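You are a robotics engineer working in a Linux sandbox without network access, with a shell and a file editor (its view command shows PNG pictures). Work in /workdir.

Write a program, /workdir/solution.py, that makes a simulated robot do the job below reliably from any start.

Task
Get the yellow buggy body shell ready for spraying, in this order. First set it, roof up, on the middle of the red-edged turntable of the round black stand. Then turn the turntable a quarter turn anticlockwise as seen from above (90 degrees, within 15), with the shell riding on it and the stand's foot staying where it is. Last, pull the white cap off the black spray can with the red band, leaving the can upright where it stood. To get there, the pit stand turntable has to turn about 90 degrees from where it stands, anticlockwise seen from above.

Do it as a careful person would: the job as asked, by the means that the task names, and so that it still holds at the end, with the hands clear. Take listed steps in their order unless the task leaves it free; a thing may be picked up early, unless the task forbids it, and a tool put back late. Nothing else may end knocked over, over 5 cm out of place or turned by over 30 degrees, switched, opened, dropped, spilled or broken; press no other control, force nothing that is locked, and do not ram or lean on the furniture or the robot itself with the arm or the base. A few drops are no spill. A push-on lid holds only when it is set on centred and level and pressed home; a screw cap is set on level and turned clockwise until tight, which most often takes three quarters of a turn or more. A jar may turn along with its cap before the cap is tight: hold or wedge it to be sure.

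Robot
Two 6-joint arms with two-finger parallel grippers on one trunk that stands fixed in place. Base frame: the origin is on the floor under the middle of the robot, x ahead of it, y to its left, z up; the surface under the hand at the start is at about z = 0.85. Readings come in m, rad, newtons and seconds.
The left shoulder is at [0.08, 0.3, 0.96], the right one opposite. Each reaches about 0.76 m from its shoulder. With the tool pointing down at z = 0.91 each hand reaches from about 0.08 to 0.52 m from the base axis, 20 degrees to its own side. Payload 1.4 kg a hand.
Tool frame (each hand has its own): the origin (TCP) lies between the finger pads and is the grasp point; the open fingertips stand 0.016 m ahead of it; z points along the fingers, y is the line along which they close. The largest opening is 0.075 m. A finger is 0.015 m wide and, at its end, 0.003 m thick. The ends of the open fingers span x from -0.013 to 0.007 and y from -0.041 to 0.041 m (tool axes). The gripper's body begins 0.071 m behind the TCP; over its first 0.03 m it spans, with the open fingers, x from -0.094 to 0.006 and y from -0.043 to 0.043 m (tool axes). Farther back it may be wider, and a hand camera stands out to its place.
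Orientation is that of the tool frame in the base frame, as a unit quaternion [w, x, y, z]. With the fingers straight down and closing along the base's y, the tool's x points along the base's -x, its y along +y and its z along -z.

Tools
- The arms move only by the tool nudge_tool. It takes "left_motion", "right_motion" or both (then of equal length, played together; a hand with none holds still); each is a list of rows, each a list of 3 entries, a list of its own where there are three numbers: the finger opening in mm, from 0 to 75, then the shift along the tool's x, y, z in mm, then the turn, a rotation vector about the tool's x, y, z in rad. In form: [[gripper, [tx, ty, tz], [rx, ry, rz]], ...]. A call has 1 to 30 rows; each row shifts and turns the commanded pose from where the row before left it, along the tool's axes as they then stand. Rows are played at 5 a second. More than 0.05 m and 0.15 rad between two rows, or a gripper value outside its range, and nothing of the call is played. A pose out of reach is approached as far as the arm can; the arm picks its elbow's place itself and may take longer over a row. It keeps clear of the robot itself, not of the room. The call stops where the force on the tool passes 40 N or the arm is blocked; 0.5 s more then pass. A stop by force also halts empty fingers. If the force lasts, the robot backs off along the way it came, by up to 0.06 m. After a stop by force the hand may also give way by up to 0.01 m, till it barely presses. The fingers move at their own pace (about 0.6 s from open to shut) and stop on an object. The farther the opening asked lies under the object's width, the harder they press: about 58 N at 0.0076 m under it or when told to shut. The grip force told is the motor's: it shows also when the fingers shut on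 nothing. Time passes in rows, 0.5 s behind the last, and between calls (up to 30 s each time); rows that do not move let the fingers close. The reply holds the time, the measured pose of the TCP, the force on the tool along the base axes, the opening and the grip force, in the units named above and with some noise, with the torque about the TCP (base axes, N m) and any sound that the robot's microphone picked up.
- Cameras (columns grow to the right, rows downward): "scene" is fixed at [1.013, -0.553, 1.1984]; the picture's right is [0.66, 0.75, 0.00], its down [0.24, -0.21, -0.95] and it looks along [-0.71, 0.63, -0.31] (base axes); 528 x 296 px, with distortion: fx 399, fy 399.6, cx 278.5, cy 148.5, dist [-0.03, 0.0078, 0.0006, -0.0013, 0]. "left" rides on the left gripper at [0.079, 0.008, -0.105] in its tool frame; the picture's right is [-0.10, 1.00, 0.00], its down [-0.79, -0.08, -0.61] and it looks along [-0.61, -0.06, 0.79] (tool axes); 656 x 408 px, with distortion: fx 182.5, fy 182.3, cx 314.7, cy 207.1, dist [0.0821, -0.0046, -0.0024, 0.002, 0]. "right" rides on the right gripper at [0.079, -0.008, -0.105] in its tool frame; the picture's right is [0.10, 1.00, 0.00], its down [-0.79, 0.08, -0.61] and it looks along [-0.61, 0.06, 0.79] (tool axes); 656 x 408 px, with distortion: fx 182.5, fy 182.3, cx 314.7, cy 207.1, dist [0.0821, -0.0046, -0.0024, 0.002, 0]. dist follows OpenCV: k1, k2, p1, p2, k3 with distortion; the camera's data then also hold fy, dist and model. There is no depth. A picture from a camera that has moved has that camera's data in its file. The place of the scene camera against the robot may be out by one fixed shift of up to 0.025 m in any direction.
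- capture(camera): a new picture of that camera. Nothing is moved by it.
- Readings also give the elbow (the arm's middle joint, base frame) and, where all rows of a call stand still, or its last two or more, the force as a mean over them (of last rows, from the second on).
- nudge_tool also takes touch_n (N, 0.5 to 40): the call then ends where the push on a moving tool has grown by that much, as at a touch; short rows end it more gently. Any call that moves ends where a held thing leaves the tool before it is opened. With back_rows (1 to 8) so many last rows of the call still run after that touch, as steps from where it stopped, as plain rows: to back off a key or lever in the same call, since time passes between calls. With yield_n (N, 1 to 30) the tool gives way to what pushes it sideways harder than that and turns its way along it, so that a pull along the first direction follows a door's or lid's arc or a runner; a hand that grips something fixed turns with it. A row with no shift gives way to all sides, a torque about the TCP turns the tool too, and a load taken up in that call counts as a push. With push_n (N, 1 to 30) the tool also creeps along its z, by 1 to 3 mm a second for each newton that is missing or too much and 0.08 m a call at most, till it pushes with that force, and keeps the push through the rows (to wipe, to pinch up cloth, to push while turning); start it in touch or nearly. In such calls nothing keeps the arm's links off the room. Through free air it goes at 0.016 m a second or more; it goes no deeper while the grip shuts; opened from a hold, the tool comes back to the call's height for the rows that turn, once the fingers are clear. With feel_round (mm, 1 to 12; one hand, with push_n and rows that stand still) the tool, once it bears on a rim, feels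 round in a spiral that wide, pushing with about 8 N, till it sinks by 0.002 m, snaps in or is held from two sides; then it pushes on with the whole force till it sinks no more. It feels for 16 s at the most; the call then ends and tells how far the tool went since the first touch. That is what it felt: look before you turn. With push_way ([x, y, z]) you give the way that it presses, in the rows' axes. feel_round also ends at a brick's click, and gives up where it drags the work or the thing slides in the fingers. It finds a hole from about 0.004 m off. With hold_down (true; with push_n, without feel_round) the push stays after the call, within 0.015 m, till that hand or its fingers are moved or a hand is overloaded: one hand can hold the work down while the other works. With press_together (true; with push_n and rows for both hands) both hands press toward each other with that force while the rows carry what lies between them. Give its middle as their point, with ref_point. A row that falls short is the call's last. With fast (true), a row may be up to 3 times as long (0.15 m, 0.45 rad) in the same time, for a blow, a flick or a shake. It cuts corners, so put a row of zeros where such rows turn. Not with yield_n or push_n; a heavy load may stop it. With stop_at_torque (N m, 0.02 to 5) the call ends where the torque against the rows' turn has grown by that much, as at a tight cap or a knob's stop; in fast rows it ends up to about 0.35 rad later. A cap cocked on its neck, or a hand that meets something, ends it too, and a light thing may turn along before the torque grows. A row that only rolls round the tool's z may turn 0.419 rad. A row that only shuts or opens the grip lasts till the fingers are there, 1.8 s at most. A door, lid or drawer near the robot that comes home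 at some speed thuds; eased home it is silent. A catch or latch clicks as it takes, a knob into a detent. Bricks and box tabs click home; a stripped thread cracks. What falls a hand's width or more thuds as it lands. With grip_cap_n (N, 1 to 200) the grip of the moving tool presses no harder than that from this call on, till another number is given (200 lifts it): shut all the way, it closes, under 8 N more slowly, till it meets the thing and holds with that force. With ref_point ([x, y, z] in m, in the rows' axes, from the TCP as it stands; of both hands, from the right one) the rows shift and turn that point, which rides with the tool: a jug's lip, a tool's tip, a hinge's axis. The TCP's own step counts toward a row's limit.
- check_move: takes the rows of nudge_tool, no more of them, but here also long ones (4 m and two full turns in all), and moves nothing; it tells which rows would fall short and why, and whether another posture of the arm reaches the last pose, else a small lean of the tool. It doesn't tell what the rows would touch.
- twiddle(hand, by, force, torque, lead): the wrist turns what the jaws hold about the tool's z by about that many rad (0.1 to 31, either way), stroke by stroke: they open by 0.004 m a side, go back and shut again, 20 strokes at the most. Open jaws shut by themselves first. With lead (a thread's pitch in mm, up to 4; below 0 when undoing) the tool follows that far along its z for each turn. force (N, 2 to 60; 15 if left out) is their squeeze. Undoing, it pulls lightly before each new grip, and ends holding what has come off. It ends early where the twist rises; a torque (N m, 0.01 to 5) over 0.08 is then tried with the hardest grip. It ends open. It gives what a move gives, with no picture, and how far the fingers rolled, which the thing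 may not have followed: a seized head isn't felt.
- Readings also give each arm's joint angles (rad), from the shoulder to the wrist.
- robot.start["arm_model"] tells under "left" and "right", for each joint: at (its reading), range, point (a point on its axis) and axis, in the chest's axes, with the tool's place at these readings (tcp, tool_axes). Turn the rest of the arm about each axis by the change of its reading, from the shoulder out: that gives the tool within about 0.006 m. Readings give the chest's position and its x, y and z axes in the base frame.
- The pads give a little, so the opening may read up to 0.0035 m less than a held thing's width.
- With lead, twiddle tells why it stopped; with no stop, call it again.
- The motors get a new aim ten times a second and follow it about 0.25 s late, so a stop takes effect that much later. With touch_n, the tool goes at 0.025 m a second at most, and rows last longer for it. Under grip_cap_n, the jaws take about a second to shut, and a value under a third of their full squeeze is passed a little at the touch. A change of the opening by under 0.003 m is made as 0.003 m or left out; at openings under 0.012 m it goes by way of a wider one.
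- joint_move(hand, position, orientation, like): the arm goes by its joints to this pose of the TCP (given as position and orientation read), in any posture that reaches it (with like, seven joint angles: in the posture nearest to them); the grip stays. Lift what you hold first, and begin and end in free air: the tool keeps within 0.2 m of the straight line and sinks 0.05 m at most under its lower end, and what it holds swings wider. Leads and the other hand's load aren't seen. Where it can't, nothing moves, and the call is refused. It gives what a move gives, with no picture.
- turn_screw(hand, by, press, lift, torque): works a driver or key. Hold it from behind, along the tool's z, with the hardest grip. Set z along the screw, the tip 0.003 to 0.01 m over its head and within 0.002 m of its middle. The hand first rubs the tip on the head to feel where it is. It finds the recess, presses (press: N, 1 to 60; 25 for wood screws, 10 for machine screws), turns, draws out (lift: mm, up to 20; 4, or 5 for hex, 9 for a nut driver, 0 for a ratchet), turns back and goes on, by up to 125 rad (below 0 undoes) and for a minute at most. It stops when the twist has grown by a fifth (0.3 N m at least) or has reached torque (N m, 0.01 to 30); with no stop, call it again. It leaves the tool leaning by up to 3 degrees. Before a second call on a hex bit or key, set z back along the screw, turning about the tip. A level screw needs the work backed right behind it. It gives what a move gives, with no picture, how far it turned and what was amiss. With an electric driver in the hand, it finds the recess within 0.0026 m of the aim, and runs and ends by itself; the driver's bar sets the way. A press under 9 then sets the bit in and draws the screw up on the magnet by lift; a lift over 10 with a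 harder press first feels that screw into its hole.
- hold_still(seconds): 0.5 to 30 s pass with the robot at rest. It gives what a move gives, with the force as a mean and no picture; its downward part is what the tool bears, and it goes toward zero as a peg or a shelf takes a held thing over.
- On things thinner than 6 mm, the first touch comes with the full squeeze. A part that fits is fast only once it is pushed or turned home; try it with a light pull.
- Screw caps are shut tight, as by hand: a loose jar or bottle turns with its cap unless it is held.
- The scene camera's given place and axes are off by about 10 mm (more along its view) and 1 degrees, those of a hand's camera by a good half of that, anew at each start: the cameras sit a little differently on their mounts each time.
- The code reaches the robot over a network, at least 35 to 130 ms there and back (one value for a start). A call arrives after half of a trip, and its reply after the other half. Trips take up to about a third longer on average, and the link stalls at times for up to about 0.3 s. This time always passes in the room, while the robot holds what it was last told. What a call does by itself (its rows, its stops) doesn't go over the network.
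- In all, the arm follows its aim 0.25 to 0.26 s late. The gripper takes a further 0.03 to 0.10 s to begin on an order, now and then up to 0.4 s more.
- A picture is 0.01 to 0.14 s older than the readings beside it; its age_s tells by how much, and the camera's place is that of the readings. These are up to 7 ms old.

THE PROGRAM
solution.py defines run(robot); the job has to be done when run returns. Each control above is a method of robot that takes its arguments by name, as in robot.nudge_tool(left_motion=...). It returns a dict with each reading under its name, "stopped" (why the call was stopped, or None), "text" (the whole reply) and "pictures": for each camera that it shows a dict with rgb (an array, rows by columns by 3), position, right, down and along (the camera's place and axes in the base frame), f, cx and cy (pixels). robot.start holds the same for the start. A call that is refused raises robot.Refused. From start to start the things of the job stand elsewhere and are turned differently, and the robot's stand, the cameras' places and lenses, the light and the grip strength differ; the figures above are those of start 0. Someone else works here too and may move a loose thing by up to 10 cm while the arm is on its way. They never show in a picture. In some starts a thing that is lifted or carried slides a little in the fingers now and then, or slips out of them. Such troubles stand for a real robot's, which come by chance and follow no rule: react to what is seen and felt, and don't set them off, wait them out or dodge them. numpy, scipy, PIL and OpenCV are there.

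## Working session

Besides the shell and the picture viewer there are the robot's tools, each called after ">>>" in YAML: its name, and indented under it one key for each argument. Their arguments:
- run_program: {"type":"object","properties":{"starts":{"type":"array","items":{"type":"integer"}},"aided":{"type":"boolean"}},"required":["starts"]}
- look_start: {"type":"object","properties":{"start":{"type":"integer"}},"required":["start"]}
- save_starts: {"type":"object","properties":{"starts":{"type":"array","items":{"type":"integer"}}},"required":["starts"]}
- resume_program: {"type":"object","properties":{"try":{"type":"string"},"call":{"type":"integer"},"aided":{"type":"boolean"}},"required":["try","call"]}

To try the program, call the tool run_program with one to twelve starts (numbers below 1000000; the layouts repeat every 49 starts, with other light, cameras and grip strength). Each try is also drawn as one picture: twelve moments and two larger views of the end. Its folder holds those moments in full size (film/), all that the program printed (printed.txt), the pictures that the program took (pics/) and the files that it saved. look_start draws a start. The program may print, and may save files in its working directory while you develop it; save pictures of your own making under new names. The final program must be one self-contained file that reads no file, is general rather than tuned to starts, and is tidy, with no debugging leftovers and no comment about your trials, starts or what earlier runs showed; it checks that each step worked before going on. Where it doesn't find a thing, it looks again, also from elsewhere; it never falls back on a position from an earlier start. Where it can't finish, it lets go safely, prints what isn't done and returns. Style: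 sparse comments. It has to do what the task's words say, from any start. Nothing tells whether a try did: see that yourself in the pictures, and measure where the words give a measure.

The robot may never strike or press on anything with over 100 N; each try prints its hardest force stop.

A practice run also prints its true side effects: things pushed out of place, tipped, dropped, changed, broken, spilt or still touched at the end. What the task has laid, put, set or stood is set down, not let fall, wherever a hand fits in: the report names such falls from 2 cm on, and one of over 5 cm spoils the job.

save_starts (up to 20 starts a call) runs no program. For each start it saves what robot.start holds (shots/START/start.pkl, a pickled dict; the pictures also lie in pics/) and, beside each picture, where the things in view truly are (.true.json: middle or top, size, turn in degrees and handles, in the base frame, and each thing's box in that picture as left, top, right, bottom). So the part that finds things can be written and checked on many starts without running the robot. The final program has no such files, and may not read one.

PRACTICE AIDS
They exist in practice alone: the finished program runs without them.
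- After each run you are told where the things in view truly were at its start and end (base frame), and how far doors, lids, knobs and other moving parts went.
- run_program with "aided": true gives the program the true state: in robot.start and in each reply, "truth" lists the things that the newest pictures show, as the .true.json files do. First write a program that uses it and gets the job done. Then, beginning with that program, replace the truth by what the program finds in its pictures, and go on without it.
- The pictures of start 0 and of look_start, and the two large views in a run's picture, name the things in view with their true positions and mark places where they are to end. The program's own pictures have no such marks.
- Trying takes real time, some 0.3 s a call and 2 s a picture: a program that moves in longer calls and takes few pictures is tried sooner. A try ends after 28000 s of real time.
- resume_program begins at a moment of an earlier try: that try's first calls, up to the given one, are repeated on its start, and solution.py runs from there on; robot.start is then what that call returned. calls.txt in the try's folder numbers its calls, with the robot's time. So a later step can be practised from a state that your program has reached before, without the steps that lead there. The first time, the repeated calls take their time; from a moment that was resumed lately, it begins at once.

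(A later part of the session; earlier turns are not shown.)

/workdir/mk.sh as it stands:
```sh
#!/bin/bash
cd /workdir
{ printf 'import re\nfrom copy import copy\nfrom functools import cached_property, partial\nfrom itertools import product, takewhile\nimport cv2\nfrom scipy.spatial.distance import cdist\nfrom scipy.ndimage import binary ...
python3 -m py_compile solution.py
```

View /tmp/slips.png

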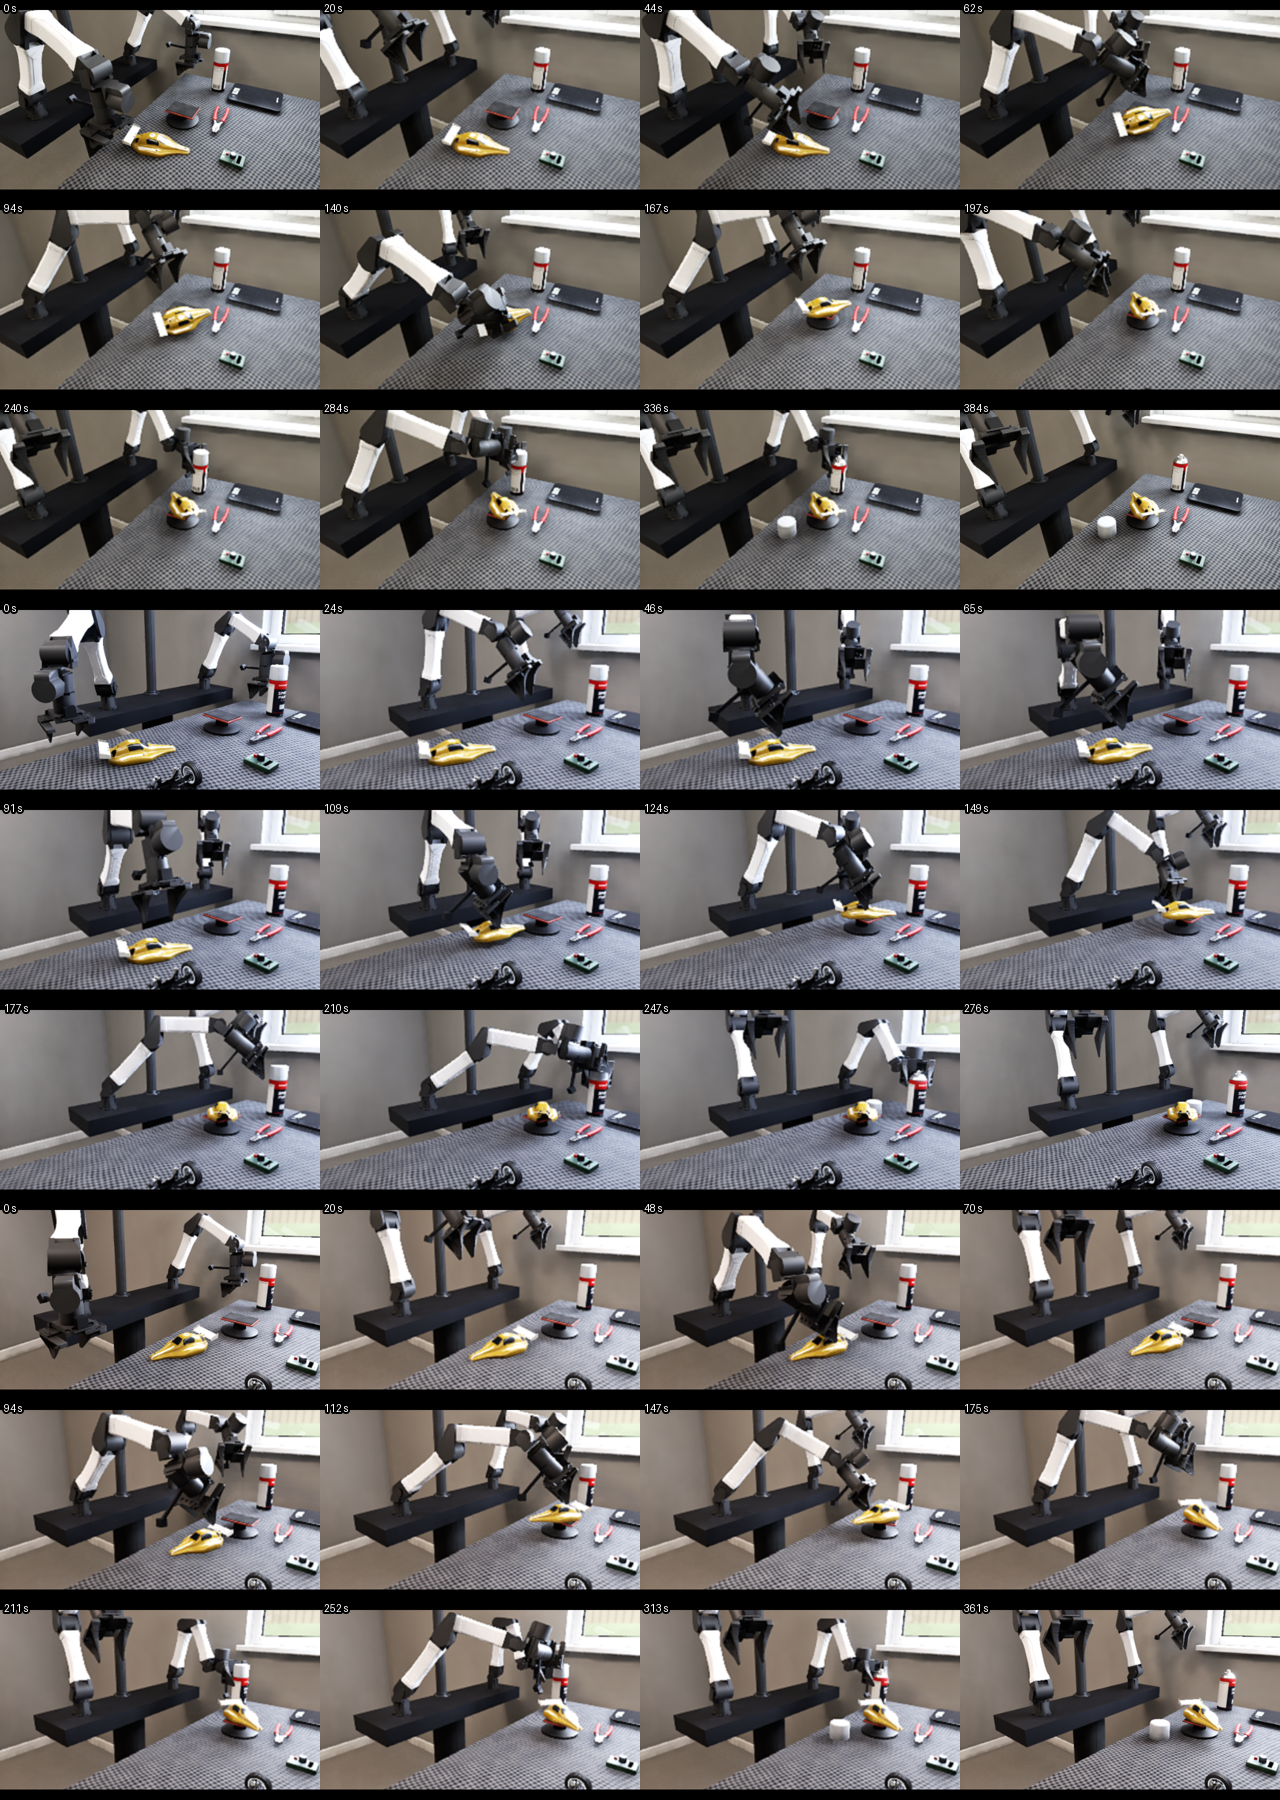

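>>> run_program:
  starts: [3072,3073,3074,3075,3076,3077,3078,3079,3080,3081,3082,3083]

```text
start 3072: the program ran to its end; ended at 341 s after 181 calls; force stops 0; side effects: none; picture: runs/087_start3072/film.png
truly, at the start (base frame, m): buggy body shell middle [0.559, -0.302, 0.872], turned -161.0 degrees; pit stand top top [0.62, -0.1, 0.902], turned -90.0 degrees; pit stand turntable middle [0.62, -0.1, 0.897], turned to -0.0 degrees (shut 0.0, open 360.0); red spray paint can middle [0.535, 0.159, 0.939], turned -69.0 degrees; lid middle [0.535, 0.159, 1.023], turned -69.0 degrees; kitchen scale tare button middle [0.754, 0.135, 0.869], slid to -0.0 (shut 0.0, open 0.002)
truly, at the end (base frame, m): buggy body shell middle [0.627, -0.106, 0.924], turned 46.0 degrees; pit stand top top [0.62, -0.1, 0.902], turned -2.0 degrees; pit stand turntable middle [0.62, -0.1, 0.897], turned to 87.6 degrees (shut 0.0, open 360.0); red spray paint can middle [0.536, 0.159, 0.939], turned -69.0 degrees; lid middle [0.503, 0.008, 0.876], turned -139.0 degrees
truly, parts that move: pit stand turntable turns from 0 (shut) to 360 (open) degrees: -0 at the start, -0.9 to 87.6 on the way, 87.6 at the end; kitchen scale tare button slides from 0 (shut) to 2 (open) mm: -0 at the start, -0 to -0 on the way, -0 at the end; servo tester switch slides from 0 (shut) to 8 (open) mm: 0 at the start, 0 to 0 on the way, 0 at the end; servo tester knob turns from -70 (shut) to 70 (open) degrees: -0 at the start, -0 to -0 on the way, -0 at the end; front suspension arm turns from -2 (shut) to 11 (open) degrees: -0.1 at the start, -0.1 to -0.1 on the way, -0.1 at the end; tie rod slides from -7 (shut) to 7 (open) mm: -0 at the start, -0 to -0 on the way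, -0 at the end; front suspension arm turns from -2 (shut) to 11 (open) degrees: -0.1 at the start, -0.1 to -0.1 on the way, -0.1 at the end; front suspension arm turns from -2 (shut) to 11 (open) degrees: -0.1 at the start, -0.1 to -0.1 on the way, -0.1 at the end
Trying again: a move was stopped: stopped in row 20 (right hand): the held thing left the tool; the commanded pose is now the measured one
Trying again: a move was stopped: stopped in row 7 (right hand): the held thing left the tool; the commanded pose is now the measured one

start 3073: the program ran to its end; ended at 375 s after 214 calls; force stops 0; side effects: none; picture: runs/087_start3073/film.png
truly, at the start (base frame, m): buggy body shell middle [0.639, -0.268, 0.872], turned 46.0 degrees; pit stand top top [0.62, -0.05, 0.902], turned -90.0 degrees; pit stand turntable middle [0.62, -0.05, 0.897], turned to -0.0 degrees (shut 0.0, open 360.0); red spray paint can middle [0.587, 0.081, 0.939], turned 157.0 degrees; lid middle [0.587, 0.081, 1.023], turned 157.0 degrees; pit stand middle [0.62, -0.05, 0.871], turned -90.0 degrees; kitchen scale tare button middle [0.754, 0.185, 0.869], slid to -0.0 (shut 0.0, open 0.002); ribbed front wheel middle [0.788, -0.352, 0.877], turned -3.0 degrees; front suspension arm middle [0.786, -0.386, 0.875], turned to -0.1 degrees (shut -2.0, open 11.0); front suspension arm middle [0.788, -0.463, 0.875], turned to -0.1 degrees (shut -2.0, open 11.0); steering bellcrank middle [0.814, -0.414, 0.872], turned to -0.0 degrees (shut -25.0, open 25.0); steering knuckle middle [0.79, -0.49, 0.877], turned to -0.0 degrees (shut -25.0, open 25.0); pliers middle [0.738, 0.008, 0.858], turned -84.0 degrees; steering bellcrank middle [0.815, -0.434, 0.872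], turned to -0.0 degrees (shut -25.0, open 25.0); ribbed front wheel middle [0.79, -0.5, 0.877], turned 0.0 degrees; kitchen scale middle [0.84, 0.24, 0.859], turned -90.0 degrees
truly, at the end (base frame, m): buggy body shell middle [0.612, -0.045, 0.924], turned -127.0 degrees; pit stand top top [0.62, -0.05, 0.902], turned 1.0 degrees; pit stand turntable middle [0.62, -0.05, 0.897], turned to 91.3 degrees (shut 0.0, open 360.0); red spray paint can middle [0.583, 0.082, 0.939], turned 156.0 degrees; lid middle [0.535, -0.164, 0.876], turned 117.0 degrees
truly, parts that move: pit stand turntable turns from 0 (shut) to 360 (open) degrees: -0 at the start, -0.1 to 91.3 on the way, 91.3 at the end; kitchen scale tare button slides from 0 (shut) to 2 (open) mm: -0 at the start, -0 to -0 on the way, -0 at the end; front suspension arm turns from -2 (shut) to 11 (open) degrees: -0.1 at the start, -0.1 to -0.1 on the way, -0.1 at the end; front suspension arm turns from -2 (shut) to 11 (open) degrees: -0.1 at the start, -0.1 to -0.1 on the way, -0.1 at the end; steering bellcrank turns from -25 (shut) to 25 (open) degrees: -0 at the start, -0 to -0 on the way, -0 at the end; steering knuckle turns from -25 (shut) to 25 (open) degrees: -0 at the start, -0 to -0 on the way, -0 at the end; steering bellcrank turns from -25 (shut) to 25 (open) degrees: -0 at the start, -0 to -0 on the way, -0 at the end; servo tester switch slides from 0 (shut) to 8 (open) mm: 0 at the start, 0 to 0 on the way, 0 at the end
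Trying again: a move was stopped: stopped in row 25 (right hand): the held thing left the tool; the commanded pose is now the measured one

start 3074: the program ran to its end; ended at 379 s after 214 calls; force stops 0; side effects: none; picture: runs/087_start3074/film.png
truly, at the start (base frame, m): buggy body shell middle [0.479, -0.268, 0.872], turned -153.0 degrees; pit stand top top [0.57, -0.05, 0.902], turned -90.0 degrees; pit stand turntable middle [0.57, -0.05, 0.897], turned to -0.0 degrees (shut 0.0, open 360.0); red spray paint can middle [0.574, 0.246, 0.939], turned 116.0 degrees; lid middle [0.574, 0.246, 1.023], turned 116.0 degrees; pit stand middle [0.57, -0.05, 0.871], turned -90.0 degrees; kitchen scale middle [0.79, 0.24, 0.859], turned -90.0 degrees; pliers middle [0.688, 0.008, 0.858], turned -84.0 degrees; ribbed front wheel middle [0.74, -0.5, 0.877], turned 0.0 degrees; front suspension arm middle [0.738, -0.463, 0.875], turned to -0.1 degrees (shut -2.0, open 11.0); tie rod middle [0.755, -0.468, 0.877], slid to -0.0 (shut -0.007, open 0.007); front suspension arm middle [0.736, -0.386, 0.875], turned to -0.1 degrees (shut -2.0, open 11.0); ribbed front wheel middle [0.738, -0.352, 0.877], turned -3.0 degrees; steering bellcrank middle [0.765, -0.434, 0.872], turned to -0.0 degrees (shut -25.0, open 25.0); steering bellcrank middle [0.764, -0.414, 0.872], turned to -0.0 degrees (shut -25.0, open 25.0)
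truly, at the end (base frame, m): buggy body shell middle [0.575, -0.06, 0.924], turned 48.0 degrees; pit stand top top [0.57, -0.05, 0.902], turned -2.0 degrees; pit stand turntable middle [0.57, -0.05, 0.897], turned to 88.1 degrees (shut 0.0, open 360.0); red spray paint can middle [0.572, 0.243, 0.939], turned 90.0 degrees; lid middle [0.443, 0.054, 0.876], turned 41.0 degrees
truly, parts that move: pit stand turntable turns from 0 (shut) to 360 (open) degrees: -0 at the start, -1.2 to 88.1 on the way, 88.1 at the end; front suspension arm turns from -2 (shut) to 11 (open) degrees: -0.1 at the start, -0.1 to -0.1 on the way, -0.1 at the end; tie rod slides from -7 (shut) to 7 (open) mm: -0 at the start, -0 to -0 on the way, -0 at the end; front suspension arm turns from -2 (shut) to 11 (open) degrees: -0.1 at the start, -0.1 to -0.1 on the way, -0.1 at the end; steering bellcrank turns from -25 (shut) to 25 (open) degrees: -0 at the start, -0 to -0 on the way, -0 at the end; steering bellcrank turns from -25 (shut) to 25 (open) degrees: -0 at the start, -0 to -0 on the way, -0 at the end; servo tester switch slides from 0 (shut) to 8 (open) mm: 0 at the start, 0 to 0 on the way, 0 at the end; servo tester knob turns from -70 (shut) to 70 (open) degrees: -0 at the start, -0 to -0 on the way, -0 at the end

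start 3075: the program ran to its end; ended at 231 s after 139 calls; force stops 0; side effects: none; picture: runs/087_start3075/film.png
truly, at the start (base frame, m): buggy body shell middle [0.478, -0.258, 0.872], turned 6.0 degrees; pit stand top top [0.57, -0.05, 0.902], turned -90.0 degrees; pit stand turntable middle [0.57, -0.05, 0.897], turned to -0.0 degrees (shut 0.0, open 360.0); red spray paint can middle [0.481, 0.243, 0.939], turned -67.0 degrees; lid middle [0.481, 0.243, 1.023], turned -67.0 degrees; pit stand middle [0.57, -0.05, 0.871], turned -90.0 degrees; ribbed front wheel middle [0.738, -0.352, 0.877], turned -3.0 degrees; front suspension arm middle [0.736, -0.386, 0.875], turned to -0.1 degrees (shut -2.0, open 11.0); front suspension arm middle [0.738, -0.463, 0.875], turned to -0.1 degrees (shut -2.0, open 11.0); steering bellcrank middle [0.764, -0.414, 0.872], turned to -0.0 degrees (shut -25.0, open 25.0); steering bellcrank middle [0.765, -0.434, 0.872], turned to -0.0 degrees (shut -25.0, open 25.0); steering knuckle middle [0.74, -0.49, 0.877], turned to -0.0 degrees (shut -25.0, open 25.0); tie rod middle [0.755, -0.468, 0.877], slid to -0.0 (shut -0.007, open 0.007); ribbed front wheel middle [0.74, -0.5, 0.877], turned 0.0 degrees; servo tester switch middle [0.772, -0.161, 0.868], slid to 0.0 (shut 0.0, open 0.008); kitchen scale tare button middle [0.704, 0.185, 0.869], slid to -0.0 (shut 0.0, open 0.002)
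truly, at the end (base frame, m): buggy body shell middle [0.576, -0.055, 0.924], turned 52.0 degrees; pit stand top top [0.57, -0.05, 0.902], turned 1.0 degrees; pit stand turntable middle [0.57, -0.05, 0.897], turned to 91.1 degrees (shut 0.0, open 360.0); red spray paint can middle [0.481, 0.243, 0.939], turned -67.0 degrees; lid middle [0.469, 0.094, 0.876], turned -122.0 degrees
truly, parts that move: pit stand turntable turns from 0 (shut) to 360 (open) degrees: -0 at the start, -0 to 91.1 on the way, 91.1 at the end; front suspension arm turns from -2 (shut) to 11 (open) degrees: -0.1 at the start, -0.1 to -0.1 on the way, -0.1 at the end; front suspension arm turns from -2 (shut) to 11 (open) degrees: -0.1 at the start, -0.1 to -0.1 on the way, -0.1 at the end; steering bellcrank turns from -25 (shut) to 25 (open) degrees: -0 at the start, -0 to -0 on the way, -0 at the end; steering bellcrank turns from -25 (shut) to 25 (open) degrees: -0 at the start, -0 to -0 on the way, -0 at the end; steering knuckle turns from -25 (shut) to 25 (open) degrees: -0 at the start, -0 to -0 on the way, -0 at the end; tie rod slides from -7 (shut) to 7 (open) mm: -0 at the start, -0 to -0 on the way, -0 at the end; servo tester switch slides from 0 (shut) to 8 (open) mm: 0 at the start, 0 to 0 on the way, 0 at the end

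start 3076: the program ran to its end; ended at 364 s after 183 calls; force stops 0; side effects: none; picture: runs/087_start3076/film.png
truly, at the start (base frame, m): buggy body shell middle [0.566, -0.258, 0.872], turned -3.0 degrees; pit stand top top [0.57, -0.05, 0.902], turned -90.0 degrees; pit stand turntable middle [0.57, -0.05, 0.897], turned to -0.0 degrees (shut 0.0, open 360.0); red spray paint can middle [0.446, 0.222, 0.939], turned 36.0 degrees; lid middle [0.446, 0.222, 1.023], turned 36.0 degrees; pit stand middle [0.57, -0.05, 0.871], turned -90.0 degrees; ribbed front wheel middle [0.738, -0.352, 0.877], turned -3.0 degrees; steering knuckle middle [0.738, -0.358, 0.877], turned to -0.0 degrees (shut -25.0, open 25.0); front suspension arm middle [0.736, -0.386, 0.875], turned to -0.1 degrees (shut -2.0, open 11.0); front suspension arm middle [0.738, -0.463, 0.875], turned to -0.1 degrees (shut -2.0, open 11.0); steering knuckle middle [0.74, -0.49, 0.877], turned to -0.0 degrees (shut -25.0, open 25.0); ribbed front wheel middle [0.74, -0.5, 0.877], turned 0.0 degrees; servo tester switch middle [0.772, -0.161, 0.868], slid to 0.0 (shut 0.0, open 0.008); kitchen scale tare button middle [0.704, 0.185, 0.869], slid to -0.0 (shut 0.0, open 0.002); servo tester knob middle [0.789, -0.165, 0.872], turned to -0.0 degrees (shut -70.0, open 70.0); servo tester middle [0.79, -0.165, 0.86], turned -90.0 degrees
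truly, at the end (base frame, m): buggy body shell middle [0.575, -0.053, 0.924], turned 51.0 degrees; pit stand top top [0.57, -0.05, 0.902], turned 0.0 degrees; pit stand turntable middle [0.57, -0.05, 0.897], turned to 89.7 degrees (shut 0.0, open 360.0); red spray paint can middle [0.447, 0.222, 0.939], turned 36.0 degrees; lid middle [0.485, -0.177, 0.876], turned -19.0 degrees
truly, parts that move: pit stand turntable turns from 0 (shut) to 360 (open) degrees: -0 at the start, -4.4 to 89.7 on the way, 89.7 at the end; steering knuckle turns from -25 (shut) to 25 (open) degrees: -0 at the start, -0 to -0 on the way, -0 at the end; front suspension arm turns from -2 (shut) to 11 (open) degrees: -0.1 at the start, -0.1 to -0.1 on the way, -0.1 at the end; front suspension arm turns from -2 (shut) to 11 (open) degrees: -0.1 at the start, -0.1 to -0.1 on the way, -0.1 at the end; steering knuckle turns from -25 (shut) to 25 (open) degrees: -0 at the start, -0 to -0 on the way, -0 at the end; servo tester switch slides from 0 (shut) to 8 (open) mm: 0 at the start, 0 to 0 on the way, 0 at the end; kitchen scale tare button slides from 0 (shut) to 2 (open) mm: -0 at the start, -0 to -0 on the way, -0 at the end; servo tester knob turns from -70 (shut) to 70 (open) degrees: -0 at the start, -0 to -0 on the way, -0 at the end
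Trying again: a move was stopped: stopped in row 6 (right hand): the held thing left the tool; the commanded pose is now the measured one

start 3077: the program ran to its end; ended at 305 s after 156 calls; force stops 0; side effects: none; picture: runs/087_start3077/film.png
truly, at the start (base frame, m): buggy body shell middle [0.411, -0.358, 0.872], turned -158.0 degrees; pit stand top top [0.52, -0.05, 0.902], turned -90.0 degrees; pit stand turntable middle [0.52, -0.05, 0.897], turned to -0.0 degrees (shut 0.0, open 360.0); red spray paint can middle [0.379, 0.168, 0.939], turned -100.0 degrees; lid middle [0.379, 0.168, 1.023], turned -100.0 degrees; kitchen scale middle [0.74, 0.24, 0.859], turned -90.0 degrees; pliers middle [0.638, 0.008, 0.858], turned -84.0 degrees; pit stand middle [0.52, -0.05, 0.871], turned -90.0 degrees; ribbed front wheel middle [0.69, -0.5, 0.877], turned 0.0 degrees; front suspension arm middle [0.688, -0.463, 0.875], turned to -0.1 degrees (shut -2.0, open 11.0); tie rod middle [0.705, -0.468, 0.877], slid to -0.0 (shut -0.007, open 0.007); front suspension arm middle [0.686, -0.386, 0.875], turned to -0.1 degrees (shut -2.0, open 11.0); steering bellcrank middle [0.715, -0.434, 0.872], turned to -0.0 degrees (shut -25.0, open 25.0); steering bellcrank middle [0.714, -0.414, 0.872], turned to -0.0 degrees (shut -25.0, open 25.0); ribbed front wheel middle [0.688, -0.352, 0.877], turned -3.0 degrees; drag link middle [0.728, -0.442, 0.879], slid to -0.0 (shut -0.006, open 0.006)
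truly, at the end (base frame, m): buggy body shell middle [0.525, -0.054, 0.924], turned 48.0 degrees; pit stand top top [0.52, -0.05, 0.902], turned -4.0 degrees; pit stand turntable middle [0.52, -0.05, 0.897], turned to 86.0 degrees (shut 0.0, open 360.0); red spray paint can middle [0.379, 0.168, 0.939], turned -100.0 degrees; lid middle [0.441, -0.172, 0.876], turned -157.0 degrees; ribbed front wheel middle [0.688, -0.352, 0.877], turned -3.0 degrees; front suspension arm middle [0.686, -0.386, 0.875], turned to -0.1 degrees (shut -2.0, open 11.0); pit stand middle [0.52, -0.05, 0.871], turned -90.0 degrees; front suspension arm middle [0.688, -0.463, 0.875], turned to -0.1 degrees (shut -2.0, open 11.0); kitchen scale tare button middle [0.654, 0.185, 0.869], slid to -0.0 (shut 0.0, open 0.002)
truly, parts that move: pit stand turntable turns from 0 (shut) to 360 (open) degrees: -0 at the start, -2.5 to 86 on the way, 86 at the end; front suspension arm turns from -2 (shut) to 11 (open) degrees: -0.1 at the start, -0.1 to -0.1 on the way, -0.1 at the end; tie rod slides from -7 (shut) to 7 (open) mm: -0 at the start, -0 to -0 on the way, -0 at the end; front suspension arm turns from -2 (shut) to 11 (open) degrees: -0.1 at the start, -0.1 to -0.1 on the way, -0.1 at the end; steering bellcrank turns from -25 (shut) to 25 (open) degrees: -0 at the start, -0 to -0 on the way, -0 at the end; steering bellcrank turns from -25 (shut) to 25 (open) degrees: -0 at the start, -0 to -0 on the way, -0 at the end; drag link slides from -6 (shut) to 6 (open) mm: -0 at the start, -0 to -0 on the way, -0 at the end; servo horn turns from -30 (shut) to 30 (open) degrees: -0 at the start, -0 to -0 on the way, -0 at the end
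Trying again: a move was stopped: stopped in row 11 (right hand): the held thing left the tool; the commanded pose is now the measured one

start 3078: the program ran to its end; ended at 240 s after 139 calls; force stops 0; side effects: none; picture: runs/087_start3078/film.png
truly, at the start (base frame, m): buggy body shell middle [0.593, -0.458, 0.872], turned -43.0 degrees; pit stand top top [0.62, -0.1, 0.902], turned -90.0 degrees; pit stand turntable middle [0.62, -0.1, 0.897], turned to -0.0 degrees (shut 0.0, open 360.0); red spray paint can middle [0.629, 0.095, 0.939], turned 138.0 degrees; lid middle [0.629, 0.095, 1.023], turned 138.0 degrees; kitchen scale tare button middle [0.754, 0.135, 0.869], slid to -0.0 (shut 0.0, open 0.002)
truly, at the end (base frame, m): buggy body shell middle [0.63, -0.107, 0.924], turned 56.0 degrees; pit stand top top [0.62, -0.1, 0.902], turned 6.0 degrees; pit stand turntable middle [0.62, -0.1, 0.897], turned to 96.0 degrees (shut 0.0, open 360.0); red spray paint can middle [0.629, 0.095, 0.939], turned 138.0 degrees; lid middle [0.504, 0.032, 0.876], turned 133.0 degrees
truly, parts that move: pit stand turntable turns from 0 (shut) to 360 (open) degrees: -0 at the start, -0.1 to 96 on the way, 96 at the end; kitchen scale tare button slides from 0 (shut) to 2 (open) mm: -0 at the start, -0 to -0 on the way, -0 at the end; servo tester knob turns from -70 (shut) to 70 (open) degrees: -0 at the start, -0 to -0 on the way, -0 at the end; front suspension arm turns from -2 (shut) to 11 (open) degrees: -0.1 at the start, -0.1 to -0.1 on the way, -0.1 at the end; servo tester switch slides from 0 (shut) to 8 (open) mm: 0 at the start, 0 to 0 on the way, 0 at the end; front suspension arm turns from -2 (shut) to 11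 (open) degrees: -0.1 at the start, -0.1 to -0.1 on the way, -0.1 at the end; front suspension arm turns from -2 (shut) to 11 (open) degrees: -0.1 at the start, -0.1 to -0.1 on the way, -0.1 at the end; steering bellcrank turns from -25 (shut) to 25 (open) degrees: -0 at the start, -0 to -0 on the way, -0 at the end

start 3079: the program ran to its end; ended at 241 s after 144 calls; force stops 0; side effects: none; picture: runs/087_start3079/film.png
truly, at the start (base frame, m): buggy body shell middle [0.631, -0.315, 0.872], turned -149.0 degrees; pit stand top top [0.62, -0.1, 0.902], turned -90.0 degrees; pit stand turntable middle [0.62, -0.1, 0.897], turned to -0.0 degrees (shut 0.0, open 360.0); red spray paint can middle [0.584, 0.042, 0.939], turned -58.0 degrees; pit stand middle [0.62, -0.1, 0.871], turned -90.0 degrees; lid middle [0.584, 0.042, 1.023], turned -58.0 degrees; kitchen scale tare button middle [0.754, 0.135, 0.869], slid to -0.0 (shut 0.0, open 0.002); ribbed front wheel middle [0.788, -0.402, 0.877], turned -3.0 degrees; front suspension arm middle [0.786, -0.436, 0.875], turned to -0.1 degrees (shut -2.0, open 11.0); pliers middle [0.738, -0.042, 0.858], turned -84.0 degrees; front suspension arm middle [0.788, -0.513, 0.875], turned to -0.1 degrees (shut -2.0, open 11.0); steering bellcrank middle [0.814, -0.464, 0.872], turned to -0.0 degrees (shut -25.0, open 25.0); servo tester knob middle [0.839, -0.215, 0.872], turned to -0.0 degrees (shut -70.0, open 70.0)
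truly, at the end (base frame, m): buggy body shell middle [0.631, -0.103, 0.924], turned 59.0 degrees; pit stand top top [0.62, -0.1, 0.902], turned 8.0 degrees; pit stand turntable middle [0.62, -0.1, 0.897], turned to 98.4 degrees (shut 0.0, open 360.0); red spray paint can middle [0.585, 0.042, 0.939], turned -58.0 degrees; lid middle [0.535, -0.223, 0.876], turned -102.0 degrees
truly, parts that move: pit stand turntable turns from 0 (shut) to 360 (open) degrees: -0 at the start, -0.6 to 98.4 on the way, 98.4 at the end; kitchen scale tare button slides from 0 (shut) to 2 (open) mm: -0 at the start, -0 to -0 on the way, -0 at the end; front suspension arm turns from -2 (shut) to 11 (open) degrees: -0.1 at the start, -0.1 to -0.1 on the way, -0.1 at the end; front suspension arm turns from -2 (shut) to 11 (open) degrees: -0.1 at the start, -0.1 to -0.1 on the way, -0.1 at the end; steering bellcrank turns from -25 (shut) to 25 (open) degrees: -0 at the start, -0 to -0 on the way, -0 at the end; servo tester knob turns from -70 (shut) to 70 (open) degrees: -0 at the start, -0 to -0 on the way, -0 at the end; steering bellcrank turns from -25 (shut) to 25 (open) degrees: -0 at the start, -0 to -0 on the way, -0 at the end; steering bellcrank turns from -25 (shut) to 25 (open) degrees: -0 at the start, -0 to -0 on the way, -0 at the end

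start 3080: the program ran to its end; ended at 458 s after 217 calls; force stops 0; side effects: none; picture: runs/087_start3080/film.png
truly, at the start (base frame, m): buggy body shell middle [0.571, -0.324, 0.872], turned -4.0 degrees; pit stand top top [0.57, -0.1, 0.902], turned -90.0 degrees; pit stand turntable middle [0.57, -0.1, 0.897], turned to -0.0 degrees (shut 0.0, open 360.0); red spray paint can middle [0.605, 0.153, 0.939], turned -166.0 degrees; lid middle [0.605, 0.153, 1.023], turned -166.0 degrees; kitchen scale tare button middle [0.704, 0.135, 0.869], slid to -0.0 (shut 0.0, open 0.002); kitchen scale middle [0.79, 0.19, 0.859], turned -90.0 degrees; pliers middle [0.688, -0.042, 0.858], turned -84.0 degrees; pit stand middle [0.57, -0.1, 0.871], turned -90.0 degrees; front suspension arm middle [0.736, -0.436, 0.875], turned to -0.1 degrees (shut -2.0, open 11.0)
truly, at the end (base frame, m): buggy body shell middle [0.576, -0.107, 0.924], turned 51.0 degrees; pit stand top top [0.57, -0.1, 0.902], turned 5.0 degrees; pit stand turntable middle [0.57, -0.1, 0.897], turned to 94.5 degrees (shut 0.0, open 360.0); red spray paint can middle [0.606, 0.153, 0.939], turned -166.0 degrees; lid middle [0.486, 0.098, 0.876], turned -170.0 degrees; pit stand middle [0.57, -0.1, 0.871], turned -90.0 degrees
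truly, parts that move: pit stand turntable turns from 0 (shut) to 360 (open) degrees: -0 at the start, -0 to 94.5 on the way, 94.5 at the end; kitchen scale tare button slides from 0 (shut) to 2 (open) mm: -0 at the start, -0 to -0 on the way, -0 at the end; front suspension arm turns from -2 (shut) to 11 (open) degrees: -0.1 at the start, -0.1 to -0.1 on the way, -0.1 at the end; servo tester switch slides from 0 (shut) to 8 (open) mm: 0 at the start, 0 to 0 on the way, 0 at the end; servo tester knob turns from -70 (shut) to 70 (open) degrees: -0 at the start, -0 to -0 on the way, -0 at the end; steering knuckle turns from -25 (shut) to 25 (open) degrees: -0 at the start, -0 to -0 on the way, -0 at the end; tie rod slides from -7 (shut) to 7 (open) mm: -0 at the start, -0 to -0 on the way, -0 at the end; front suspension arm turns from -2 (shut) to 11 (open) degrees: -0.1 at the start, -0.1 to -0.1 on the way, -0.1 at the end
Trying again: a move was stopped: stopped in row 9 (right hand): the held thing left the tool; the commanded pose is now the measured one
Trying again: a move was stopped: stopped in row 7 (right hand): the held thing left the tool; the commanded pose is now the measured one

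start 3081: the program ran to its end; ended at 247 s after 138 calls; force stops 0; side effects: none; picture: runs/087_start3081/film.png
truly, at the start (base frame, m): buggy body shell middle [0.545, -0.308, 0.872], turned -59.0 degrees; pit stand top top [0.62, -0.1, 0.902], turned -90.0 degrees; pit stand turntable middle [0.62, -0.1, 0.897], turned to -0.0 degrees (shut 0.0, open 360.0); red spray paint can middle [0.539, 0.11, 0.939], turned -158.0 degrees; lid middle [0.539, 0.11, 1.023], turned -158.0 degrees; kitchen scale tare button middle [0.754, 0.135, 0.869], slid to -0.0 (shut 0.0, open 0.002)
truly, at the end (base frame, m): buggy body shell middle [0.627, -0.112, 0.924], turned 44.0 degrees; pit stand top top [0.62, -0.1, 0.902], turned -6.0 degrees; pit stand turntable middle [0.62, -0.1, 0.897], turned to 84.2 degrees (shut 0.0, open 360.0); red spray paint can middle [0.54, 0.11, 0.939], turned -158.0 degrees; lid middle [0.505, -0.177, 0.876], turned 157.0 degrees
truly, parts that move: pit stand turntable turns from 0 (shut) to 360 (open) degrees: -0 at the start, -0 to 84.2 on the way, 84.2 at the end; kitchen scale tare button slides from 0 (shut) to 2 (open) mm: -0 at the start, -0 to -0 on the way, -0 at the end; servo tester switch slides from 0 (shut) to 8 (open) mm: 0 at the start, 0 to 0 on the way, 0 at the end; servo tester knob turns from -70 (shut) to 70 (open) degrees: -0 at the start, -0 to -0 on the way, -0 at the end; front suspension arm turns from -2 (shut) to 11 (open) degrees: -0.1 at the start, -0.1 to -0.1 on the way, -0.1 at the end; tie rod slides from -7 (shut) to 7 (open) mm: -0 at the start, -0 to -0 on the way, -0 at the end; front suspension arm turns from -2 (shut) to 11 (open) degrees: -0.1 at the start,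 -0.1 to -0.1 on the way, -0.1 at the end; steering bellcrank turns from -25 (shut) to 25 (open) degrees: -0 at the start, -0 to -0 on the way, -0 at the end

start 3082: the program ran to its end; ended at 410 s after 201 calls; force stops 0; side effects: none; picture: runs/087_start3082/film.png
truly, at the start (base frame, m): buggy body shell middle [0.579, -0.311, 0.872], turned 43.0 degrees; pit stand top top [0.57, -0.1, 0.902], turned -90.0 degrees; pit stand turntable middle [0.57, -0.1, 0.897], turned to -0.0 degrees (shut 0.0, open 360.0); red spray paint can middle [0.551, 0.097, 0.939], turned 122.0 degrees; lid middle [0.551, 0.097, 1.023], turned 122.0 degrees; kitchen scale tare button middle [0.704, 0.135, 0.869], slid to -0.0 (shut 0.0, open 0.002); kitchen scale middle [0.79, 0.19, 0.859], turned -90.0 degrees; pit stand middle [0.57, -0.1, 0.871], turned -90.0 degrees; pliers middle [0.688, -0.042, 0.858], turned -84.0 degrees
truly, at the end (base frame, m): buggy body shell middle [0.565, -0.097, 0.924], turned -130.0 degrees; pit stand top top [0.57, -0.1, 0.902], turned 0.0 degrees; pit stand turntable middle [0.57, -0.1, 0.897], turned to 89.6 degrees (shut 0.0, open 360.0); red spray paint can middle [0.552, 0.097, 0.939], turned 122.0 degrees; lid middle [0.498, -0.221, 0.876], turned 68.0 degrees; pit stand middle [0.57, -0.1, 0.871], turned -90.0 degrees
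truly, parts that move: pit stand turntable turns from 0 (shut) to 360 (open) degrees: -0 at the start, -0.3 to 89.6 on the way, 89.6 at the end; kitchen scale tare button slides from 0 (shut) to 2 (open) mm: -0 at the start, -0 to -0 on the way, -0 at the end; servo tester switch slides from 0 (shut) to 8 (open) mm: 0 at the start, 0 to 0 on the way, 0 at the end; servo tester knob turns from -70 (shut) to 70 (open) degrees: -0 at the start, -0 to -0 on the way, -0 at the end; front suspension arm turns from -2 (shut) to 11 (open) degrees: -0.1 at the start, -0.1 to -0.1 on the way, -0.1 at the end; steering bellcrank turns from -25 (shut) to 25 (open) degrees: -0 at the start, -0 to -0 on the way, -0 at the end; steering bellcrank turns from -25 (shut) to 25 (open) degrees: -0 at the start, -0 to -0 on the way, -0 at the end; front suspension arm turns from -2 (shut) to 11 (open) degrees: -0.1 at the start, -0.1 to -0.1 on the way, -0.1 at the end
Trying again: a move was stopped: stopped in row 22 (right hand): the held thing left the tool; the commanded pose is now the measured one
Trying again: a move was stopped: stopped in row 5 (right hand): the held thing left the tool; the commanded pose is now the measured one

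start 3083: the program ran to its end; ended at 335 s after 193 calls; force stops 0; side effects: none; picture: runs/087_start3083/film.png
truly, at the start (base frame, m): buggy body shell middle [0.556, -0.329, 0.872], turned 82.0 degrees; pit stand top top [0.62, -0.05, 0.902], turned -90.0 degrees; pit stand turntable middle [0.62, -0.05, 0.897], turned to -0.0 degrees (shut 0.0, open 360.0); red spray paint can middle [0.568, 0.268, 0.939], turned 179.0 degrees; lid middle [0.568, 0.268, 1.023], turned 179.0 degrees
truly, at the end (base frame, m): buggy body shell middle [0.616, -0.043, 0.924], turned -126.0 degrees; pit stand top top [0.62, -0.05, 0.902], turned 4.0 degrees; pit stand turntable middle [0.62, -0.05, 0.897], turned to 94.2 degrees (shut 0.0, open 360.0); red spray paint can middle [0.571, 0.255, 0.939], turned 169.0 degrees; lid middle [0.486, 0.07, 0.876], turned 77.0 degrees
truly, parts that move: pit stand turntable turns from 0 (shut) to 360 (open) degrees: -0 at the start, -0.5 to 94.2 on the way, 94.2 at the end; servo tester switch slides from 0 (shut) to 8 (open) mm: 0 at the start, 0 to 0 on the way, 0 at the end; servo tester knob turns from -70 (shut) to 70 (open) degrees: -0 at the start, -0 to -0 on the way, -0 at the end; front suspension arm turns from -2 (shut) to 11 (open) degrees: -0.1 at the start, -0.1 to -0.1 on the way, -0.1 at the end; steering bellcrank turns from -25 (shut) to 25 (open) degrees: -0 at the start, -0 to -0 on the way, -0 at the end; steering bellcrank turns from -25 (shut) to 25 (open) degrees: -0 at the start, -0 to -0 on the way, -0 at the end; kitchen scale tare button slides from 0 (shut) to 2 (open) mm: -0 at the start, -0 to -0 on the way, -0 at the end; steering bellcrank turns from -25 (shut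) to 25 (open) degrees: -0 at the start, -0 to -0 on the way, -0 at the end
```

```bash
cd /workdir && sed -n '/def face_can/,/def put_cap/p;/def restore_can/,/# The whole/p' dev/job.py | grep -v "^ *\(say\|st\|dbg_[a-z]*\)(" ; python3 - <<'E'
from PIL import Image
ims=[Image.open(f'runs/087_start{k}/film.png').crop((0,200,1280,600)) for k in (3074,3083)]
W=Image.new('RGB',(1280,800))
for i,m in enumerate(ims): W.paste(m,(0,400*i))
W.save('/tmp/cans.png')
E
```

```text
    def face_can(self, arm, H):
        """Brings the open hand before the can, to where it sees it between its fingers; gives the hold's pose."""
        C = self.things["can"]
        self.travel(arm, backed(C @ H, STANDOFF))
        for _ in range(3):
            arm.settle(backed(C @ H, STANDOFF), within=0.002, tries=2)
            F = track_can(self.look(arm), C, not self.cap_off)
            if F is None or across(F, self.things["can"]) > 0.025:
                raise Failed("the can is no longer where it was seen")
            before, C = C, frame(p=apply(F, UP * H[2, 3]) * [1, 1, 0] + UP * TABLE)
            if across(C, before) < 0.004:
                break
        return C @ H

    def take(self, arm, G, force):
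        arm.settle(backed(G, 0.05), within=0.002, tries=2)
        for distance in (0.03, 0.012, 0):
            self.check(arm.push_on(backed(G, distance), step=0.006))
        self.arrive(arm, G, tries=2)
        width = arm.fingers(0, rest=4, grip_cap_n=force)
        if not 0.058 < width < 0.071:
            raise Failed("the fingers missed the can")

    def take_can(self, H):
        arm = self.left
        G = self.face_can(arm, H)
        self.take(arm, G, CAN_GRIP)
        arm.shift[:2] += (self.things["can"] @ H - G)[:2, 3]
        self.loads["left"] = ("can", inv(arm.pose()) @ self.things["can"], None)
        if self.can_home is None:
            self.can_home = self.things["can"]

    def feel_can(self):
        """Notes where the left hand holds the can; gives how high above the mat that is."""
        x, y, z = (self.left.pose() @ self.loads["left"][1])[:3, 3]
        self.things["can"] = frame(p=[x, y, TABLE])
        return z - TABLE

    def move_can(self, M):
        """Lifts the held can a little and stands it at M."""
        arm, G = self.left, self.left.pose()
        goal = shifted(G, (M - self.things["can"])[:3, 3])
        self.check(arm.send([arm.kin.bearing(arm.as_read(raised(G, 0.012)), UP * CAN_WEIGHT)], step=0.006))
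        arm.settle(raised(G, 0.012), within=0.003, tries=3)
        self.check(arm.push_on(raised(goal, 0.012), step=0.006))
        arm.settle(raised(goal, 0.008), within=0.002, tries=2)
        self.things["can"] = M
        self.check(arm.go(goal, step=0.004))
        arm.settle(raised(goal, -0.001), tries=2)

    def withdraw(self, arm):
        """Opens the hand and draws it straight back from the can."""
        self.loads.pop(arm.side, None)
        G = arm.pose()
        arm.fingers(75)
        # The fingers are only a little wider than the can, and the soft joints stray as they change their way.
        for distance in (0.003, 0.007, 0.012, 0.018, 0.025, 0.035, 0.05, STANDOFF):
            self.check(arm.push_on(backed(G, distance), step=0.008))

    def locate_can_left(self):
        self.align_left("can", self.left.outward(self.things["can"][:3, 3]) - 0.9, 0.9)

    def shift_can(self, *wishes):
        """Stands the can at the nearest free place that meets a wish, the first one if it can be met."""
        bench, arm, C = self.bench, self.left, self.things["can"]
        self.park(self.right)
        self.locate_can_left()
        places = lambda: (M for meets in wishes for M in can_shifts(bench, C) if meets(M) and can_holds(bench, arm, C, M))
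        M = self.look_round(arm, "can", lambda: next(places(), None))
        if M is None:
            raise Failed("the can is in the way or out of reach, and there is no other place for it")
        self.carry_can(M)
        self.park(arm)
        self.locate(self.right, "can", tilt=0.9)

    def carry_can(self, M):
        arm, C = self.left, self.things["can"]
        holds = can_holds(self.bench, arm, C, M)
        if not holds:
            raise Failed("the left hand cannot take the can")
        self.take_can(min(holds, key=lambda t: abs(wrap(heading_of(t[1]) - arm.outward(C[:3, 3]) + 0.6)) - 20 * t[0] + 0.5 * self.bench.whim())[1])
        self.move_can(M)
        self.withdraw(arm)

    def clear_can(self, D, angle, *more):
        """Stands the can out of the way of the shell at D, as it turns by this angle, and of the hand that turns it."""
        bench = self.bench
        needed = turning_room(bench.changed(can=None), self.right, self.left, D, angle)
        gap = lambda M: bench.things_gap(np.vstack([needed, *more]), can=M, shell=None, stand=None)
        if needed is None:
            raise Failed("the hands find no way to turn the turntable")
        self.locate(self.right, "can", tilt=0.9)
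        if gap(self.things["can"]) < 0.015:
            self.shift_can(lambda M: gap(M) > 0.025, lambda M: gap(M) > 0.016)

    def pull_cap(self):
        bench, left, right = self.bench, self.left, self.right
        if self.cap_off:
            return
        self.locate(right, "can", right.outward(self.things["can"][:3, 3]) + 0.3, 0.9)
        plan = lambda C, *steepest: plan_uncap(bench, left, right, C, self.things["can"] if self.can_home is None else self.can_home, *steepest)
        if plan(self.things["can"]) is None:
            self.shift_can(lambda M: plan(M, 1.3), lambda M: plan(M, 1.4), plan)
        holds = plan(self.things["can"])
        if holds is None:
            raise Failed("the hands cannot both reach the can")
        self.locate_can_left()
        H = self.face_can(right, holds[1])
        self.take_can(holds[0])
        self.take(right, H, CAP_GRIP)
        H = right.pose()
        self.pop_cap()
        self.loads["right"] = ("cap", inv(H) @ frame(p=[*H[:2, 3], TABLE + CAP_Z[0]]), None)
        # The cap's rim has to stay clear of the nozzle, and the soft joints sag as the hand begins to draw back.
        for back, up in ((0, 0.05), (0.015, 0.065), (0.035, 0.075), (STANDOFF, 0.075)):
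            right.settle(right.reaching(raised(backed(H, back), up)), within=0.007, tries=3)
        if right.opening() < 0.05:
            self.cap_off = False
            raise Failed("the cap slipped out of the fingers")
        self.feel_can()
        self.put_cap()
        self.park(right)
        if across(self.things["can"], self.can_home) > 0.012:
            self.move_can(self.can_home)
        self.withdraw(left)

    def pop_cap(self):
        """The left hand bears the can down while the right one pulls the cap and rocks it."""
        left, right = self.left, self.right
        L, R, rest = left.reading(), right.reading(), left.command
        axis = rotz(heading_of(R))[:, 0]
        stopped = None
        for rock in (0, 0.08, -0.08, 0.14, -0.14, 0.2, -0.2, 0.27, -0.27):
            # A command that leads the hand by much more than 0.05 m at a light load counts as a blocked arm.
            if stopped or not rock:
                press = left.bearing(L, -13 * UP, 0.05 if stopped else 0.085)
                stopped = left.send([press], step=0.01, turn=0.04, rest=2)
            B = right.bearing(R, 5 * UP, 0.048)
            stopped = stopped or right.send([frame(rot(axis * rock) @ B[:3, :3], B[:3, 3])], step=0.01, turn=0.04, rest=2)
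            self.cap_off = bool(right.reading()[2, 3] - R[2, 3] > 0.015 + left.reading()[2, 3] - L[2, 3] and right.opening() > 0.05)
            if self.cap_off or right.opening() < 0.05:
                break
        if not self.cap_off:
            right.send([R], step=0.01)
        left.send([rest], step=0.01)
        if not self.cap_off:
            raise Failed("the cap did not come off")

    def put_cap(self):
    def restore_can(self):
        """Sees that the can stands upright where it stood, and stands it there if it does not."""
        for _ in range(3):
            self.park(self.left)
            self.locate(self.right, "can", tilt=0.9)
            if across(self.things["can"], self.can_home) < 0.02:
                return
            self.park(self.right)
            self.locate_can_left()
            self.carry_can(self.can_home)
        raise Failed("the can is not back at its place")

    # The whole
```

View /tmp/cans.png

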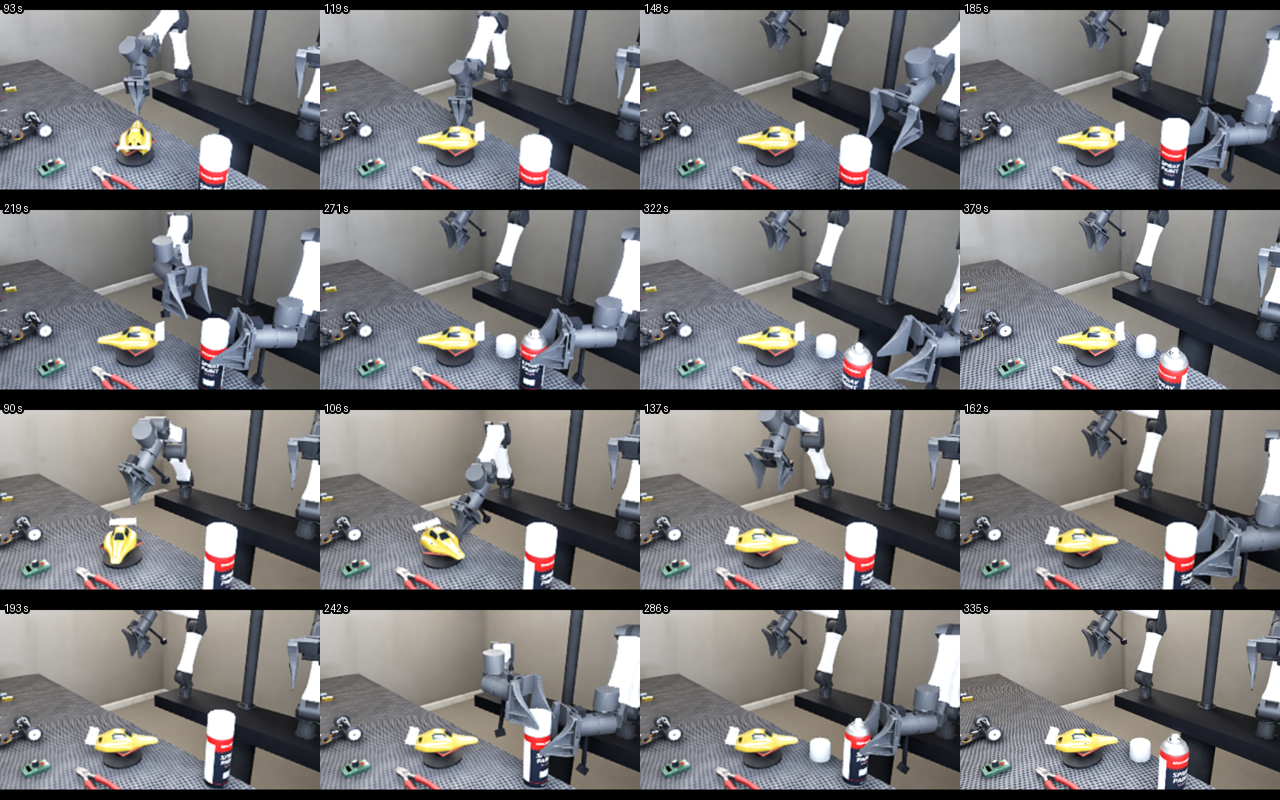

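```bash
cd /workdir && sed -n '/def move_can/,/def locate_can_left/p' dev/job.py | grep -n "dbg_\|st(\|say(" ; ./mk.sh job && echo ok
```

```text
7:        st(arm, 'can up')
8:        dbg_can(self)
11:        st(arm, 'can over')
12:        dbg_can(self)
16:        st(arm, 'can down')
17:        dbg_can(self)
27:            say('  back', distance, (1000 * (inv(G) @ arm.pose())[:3, 3]).round(1))
28:        dbg_can(self)
ok
```

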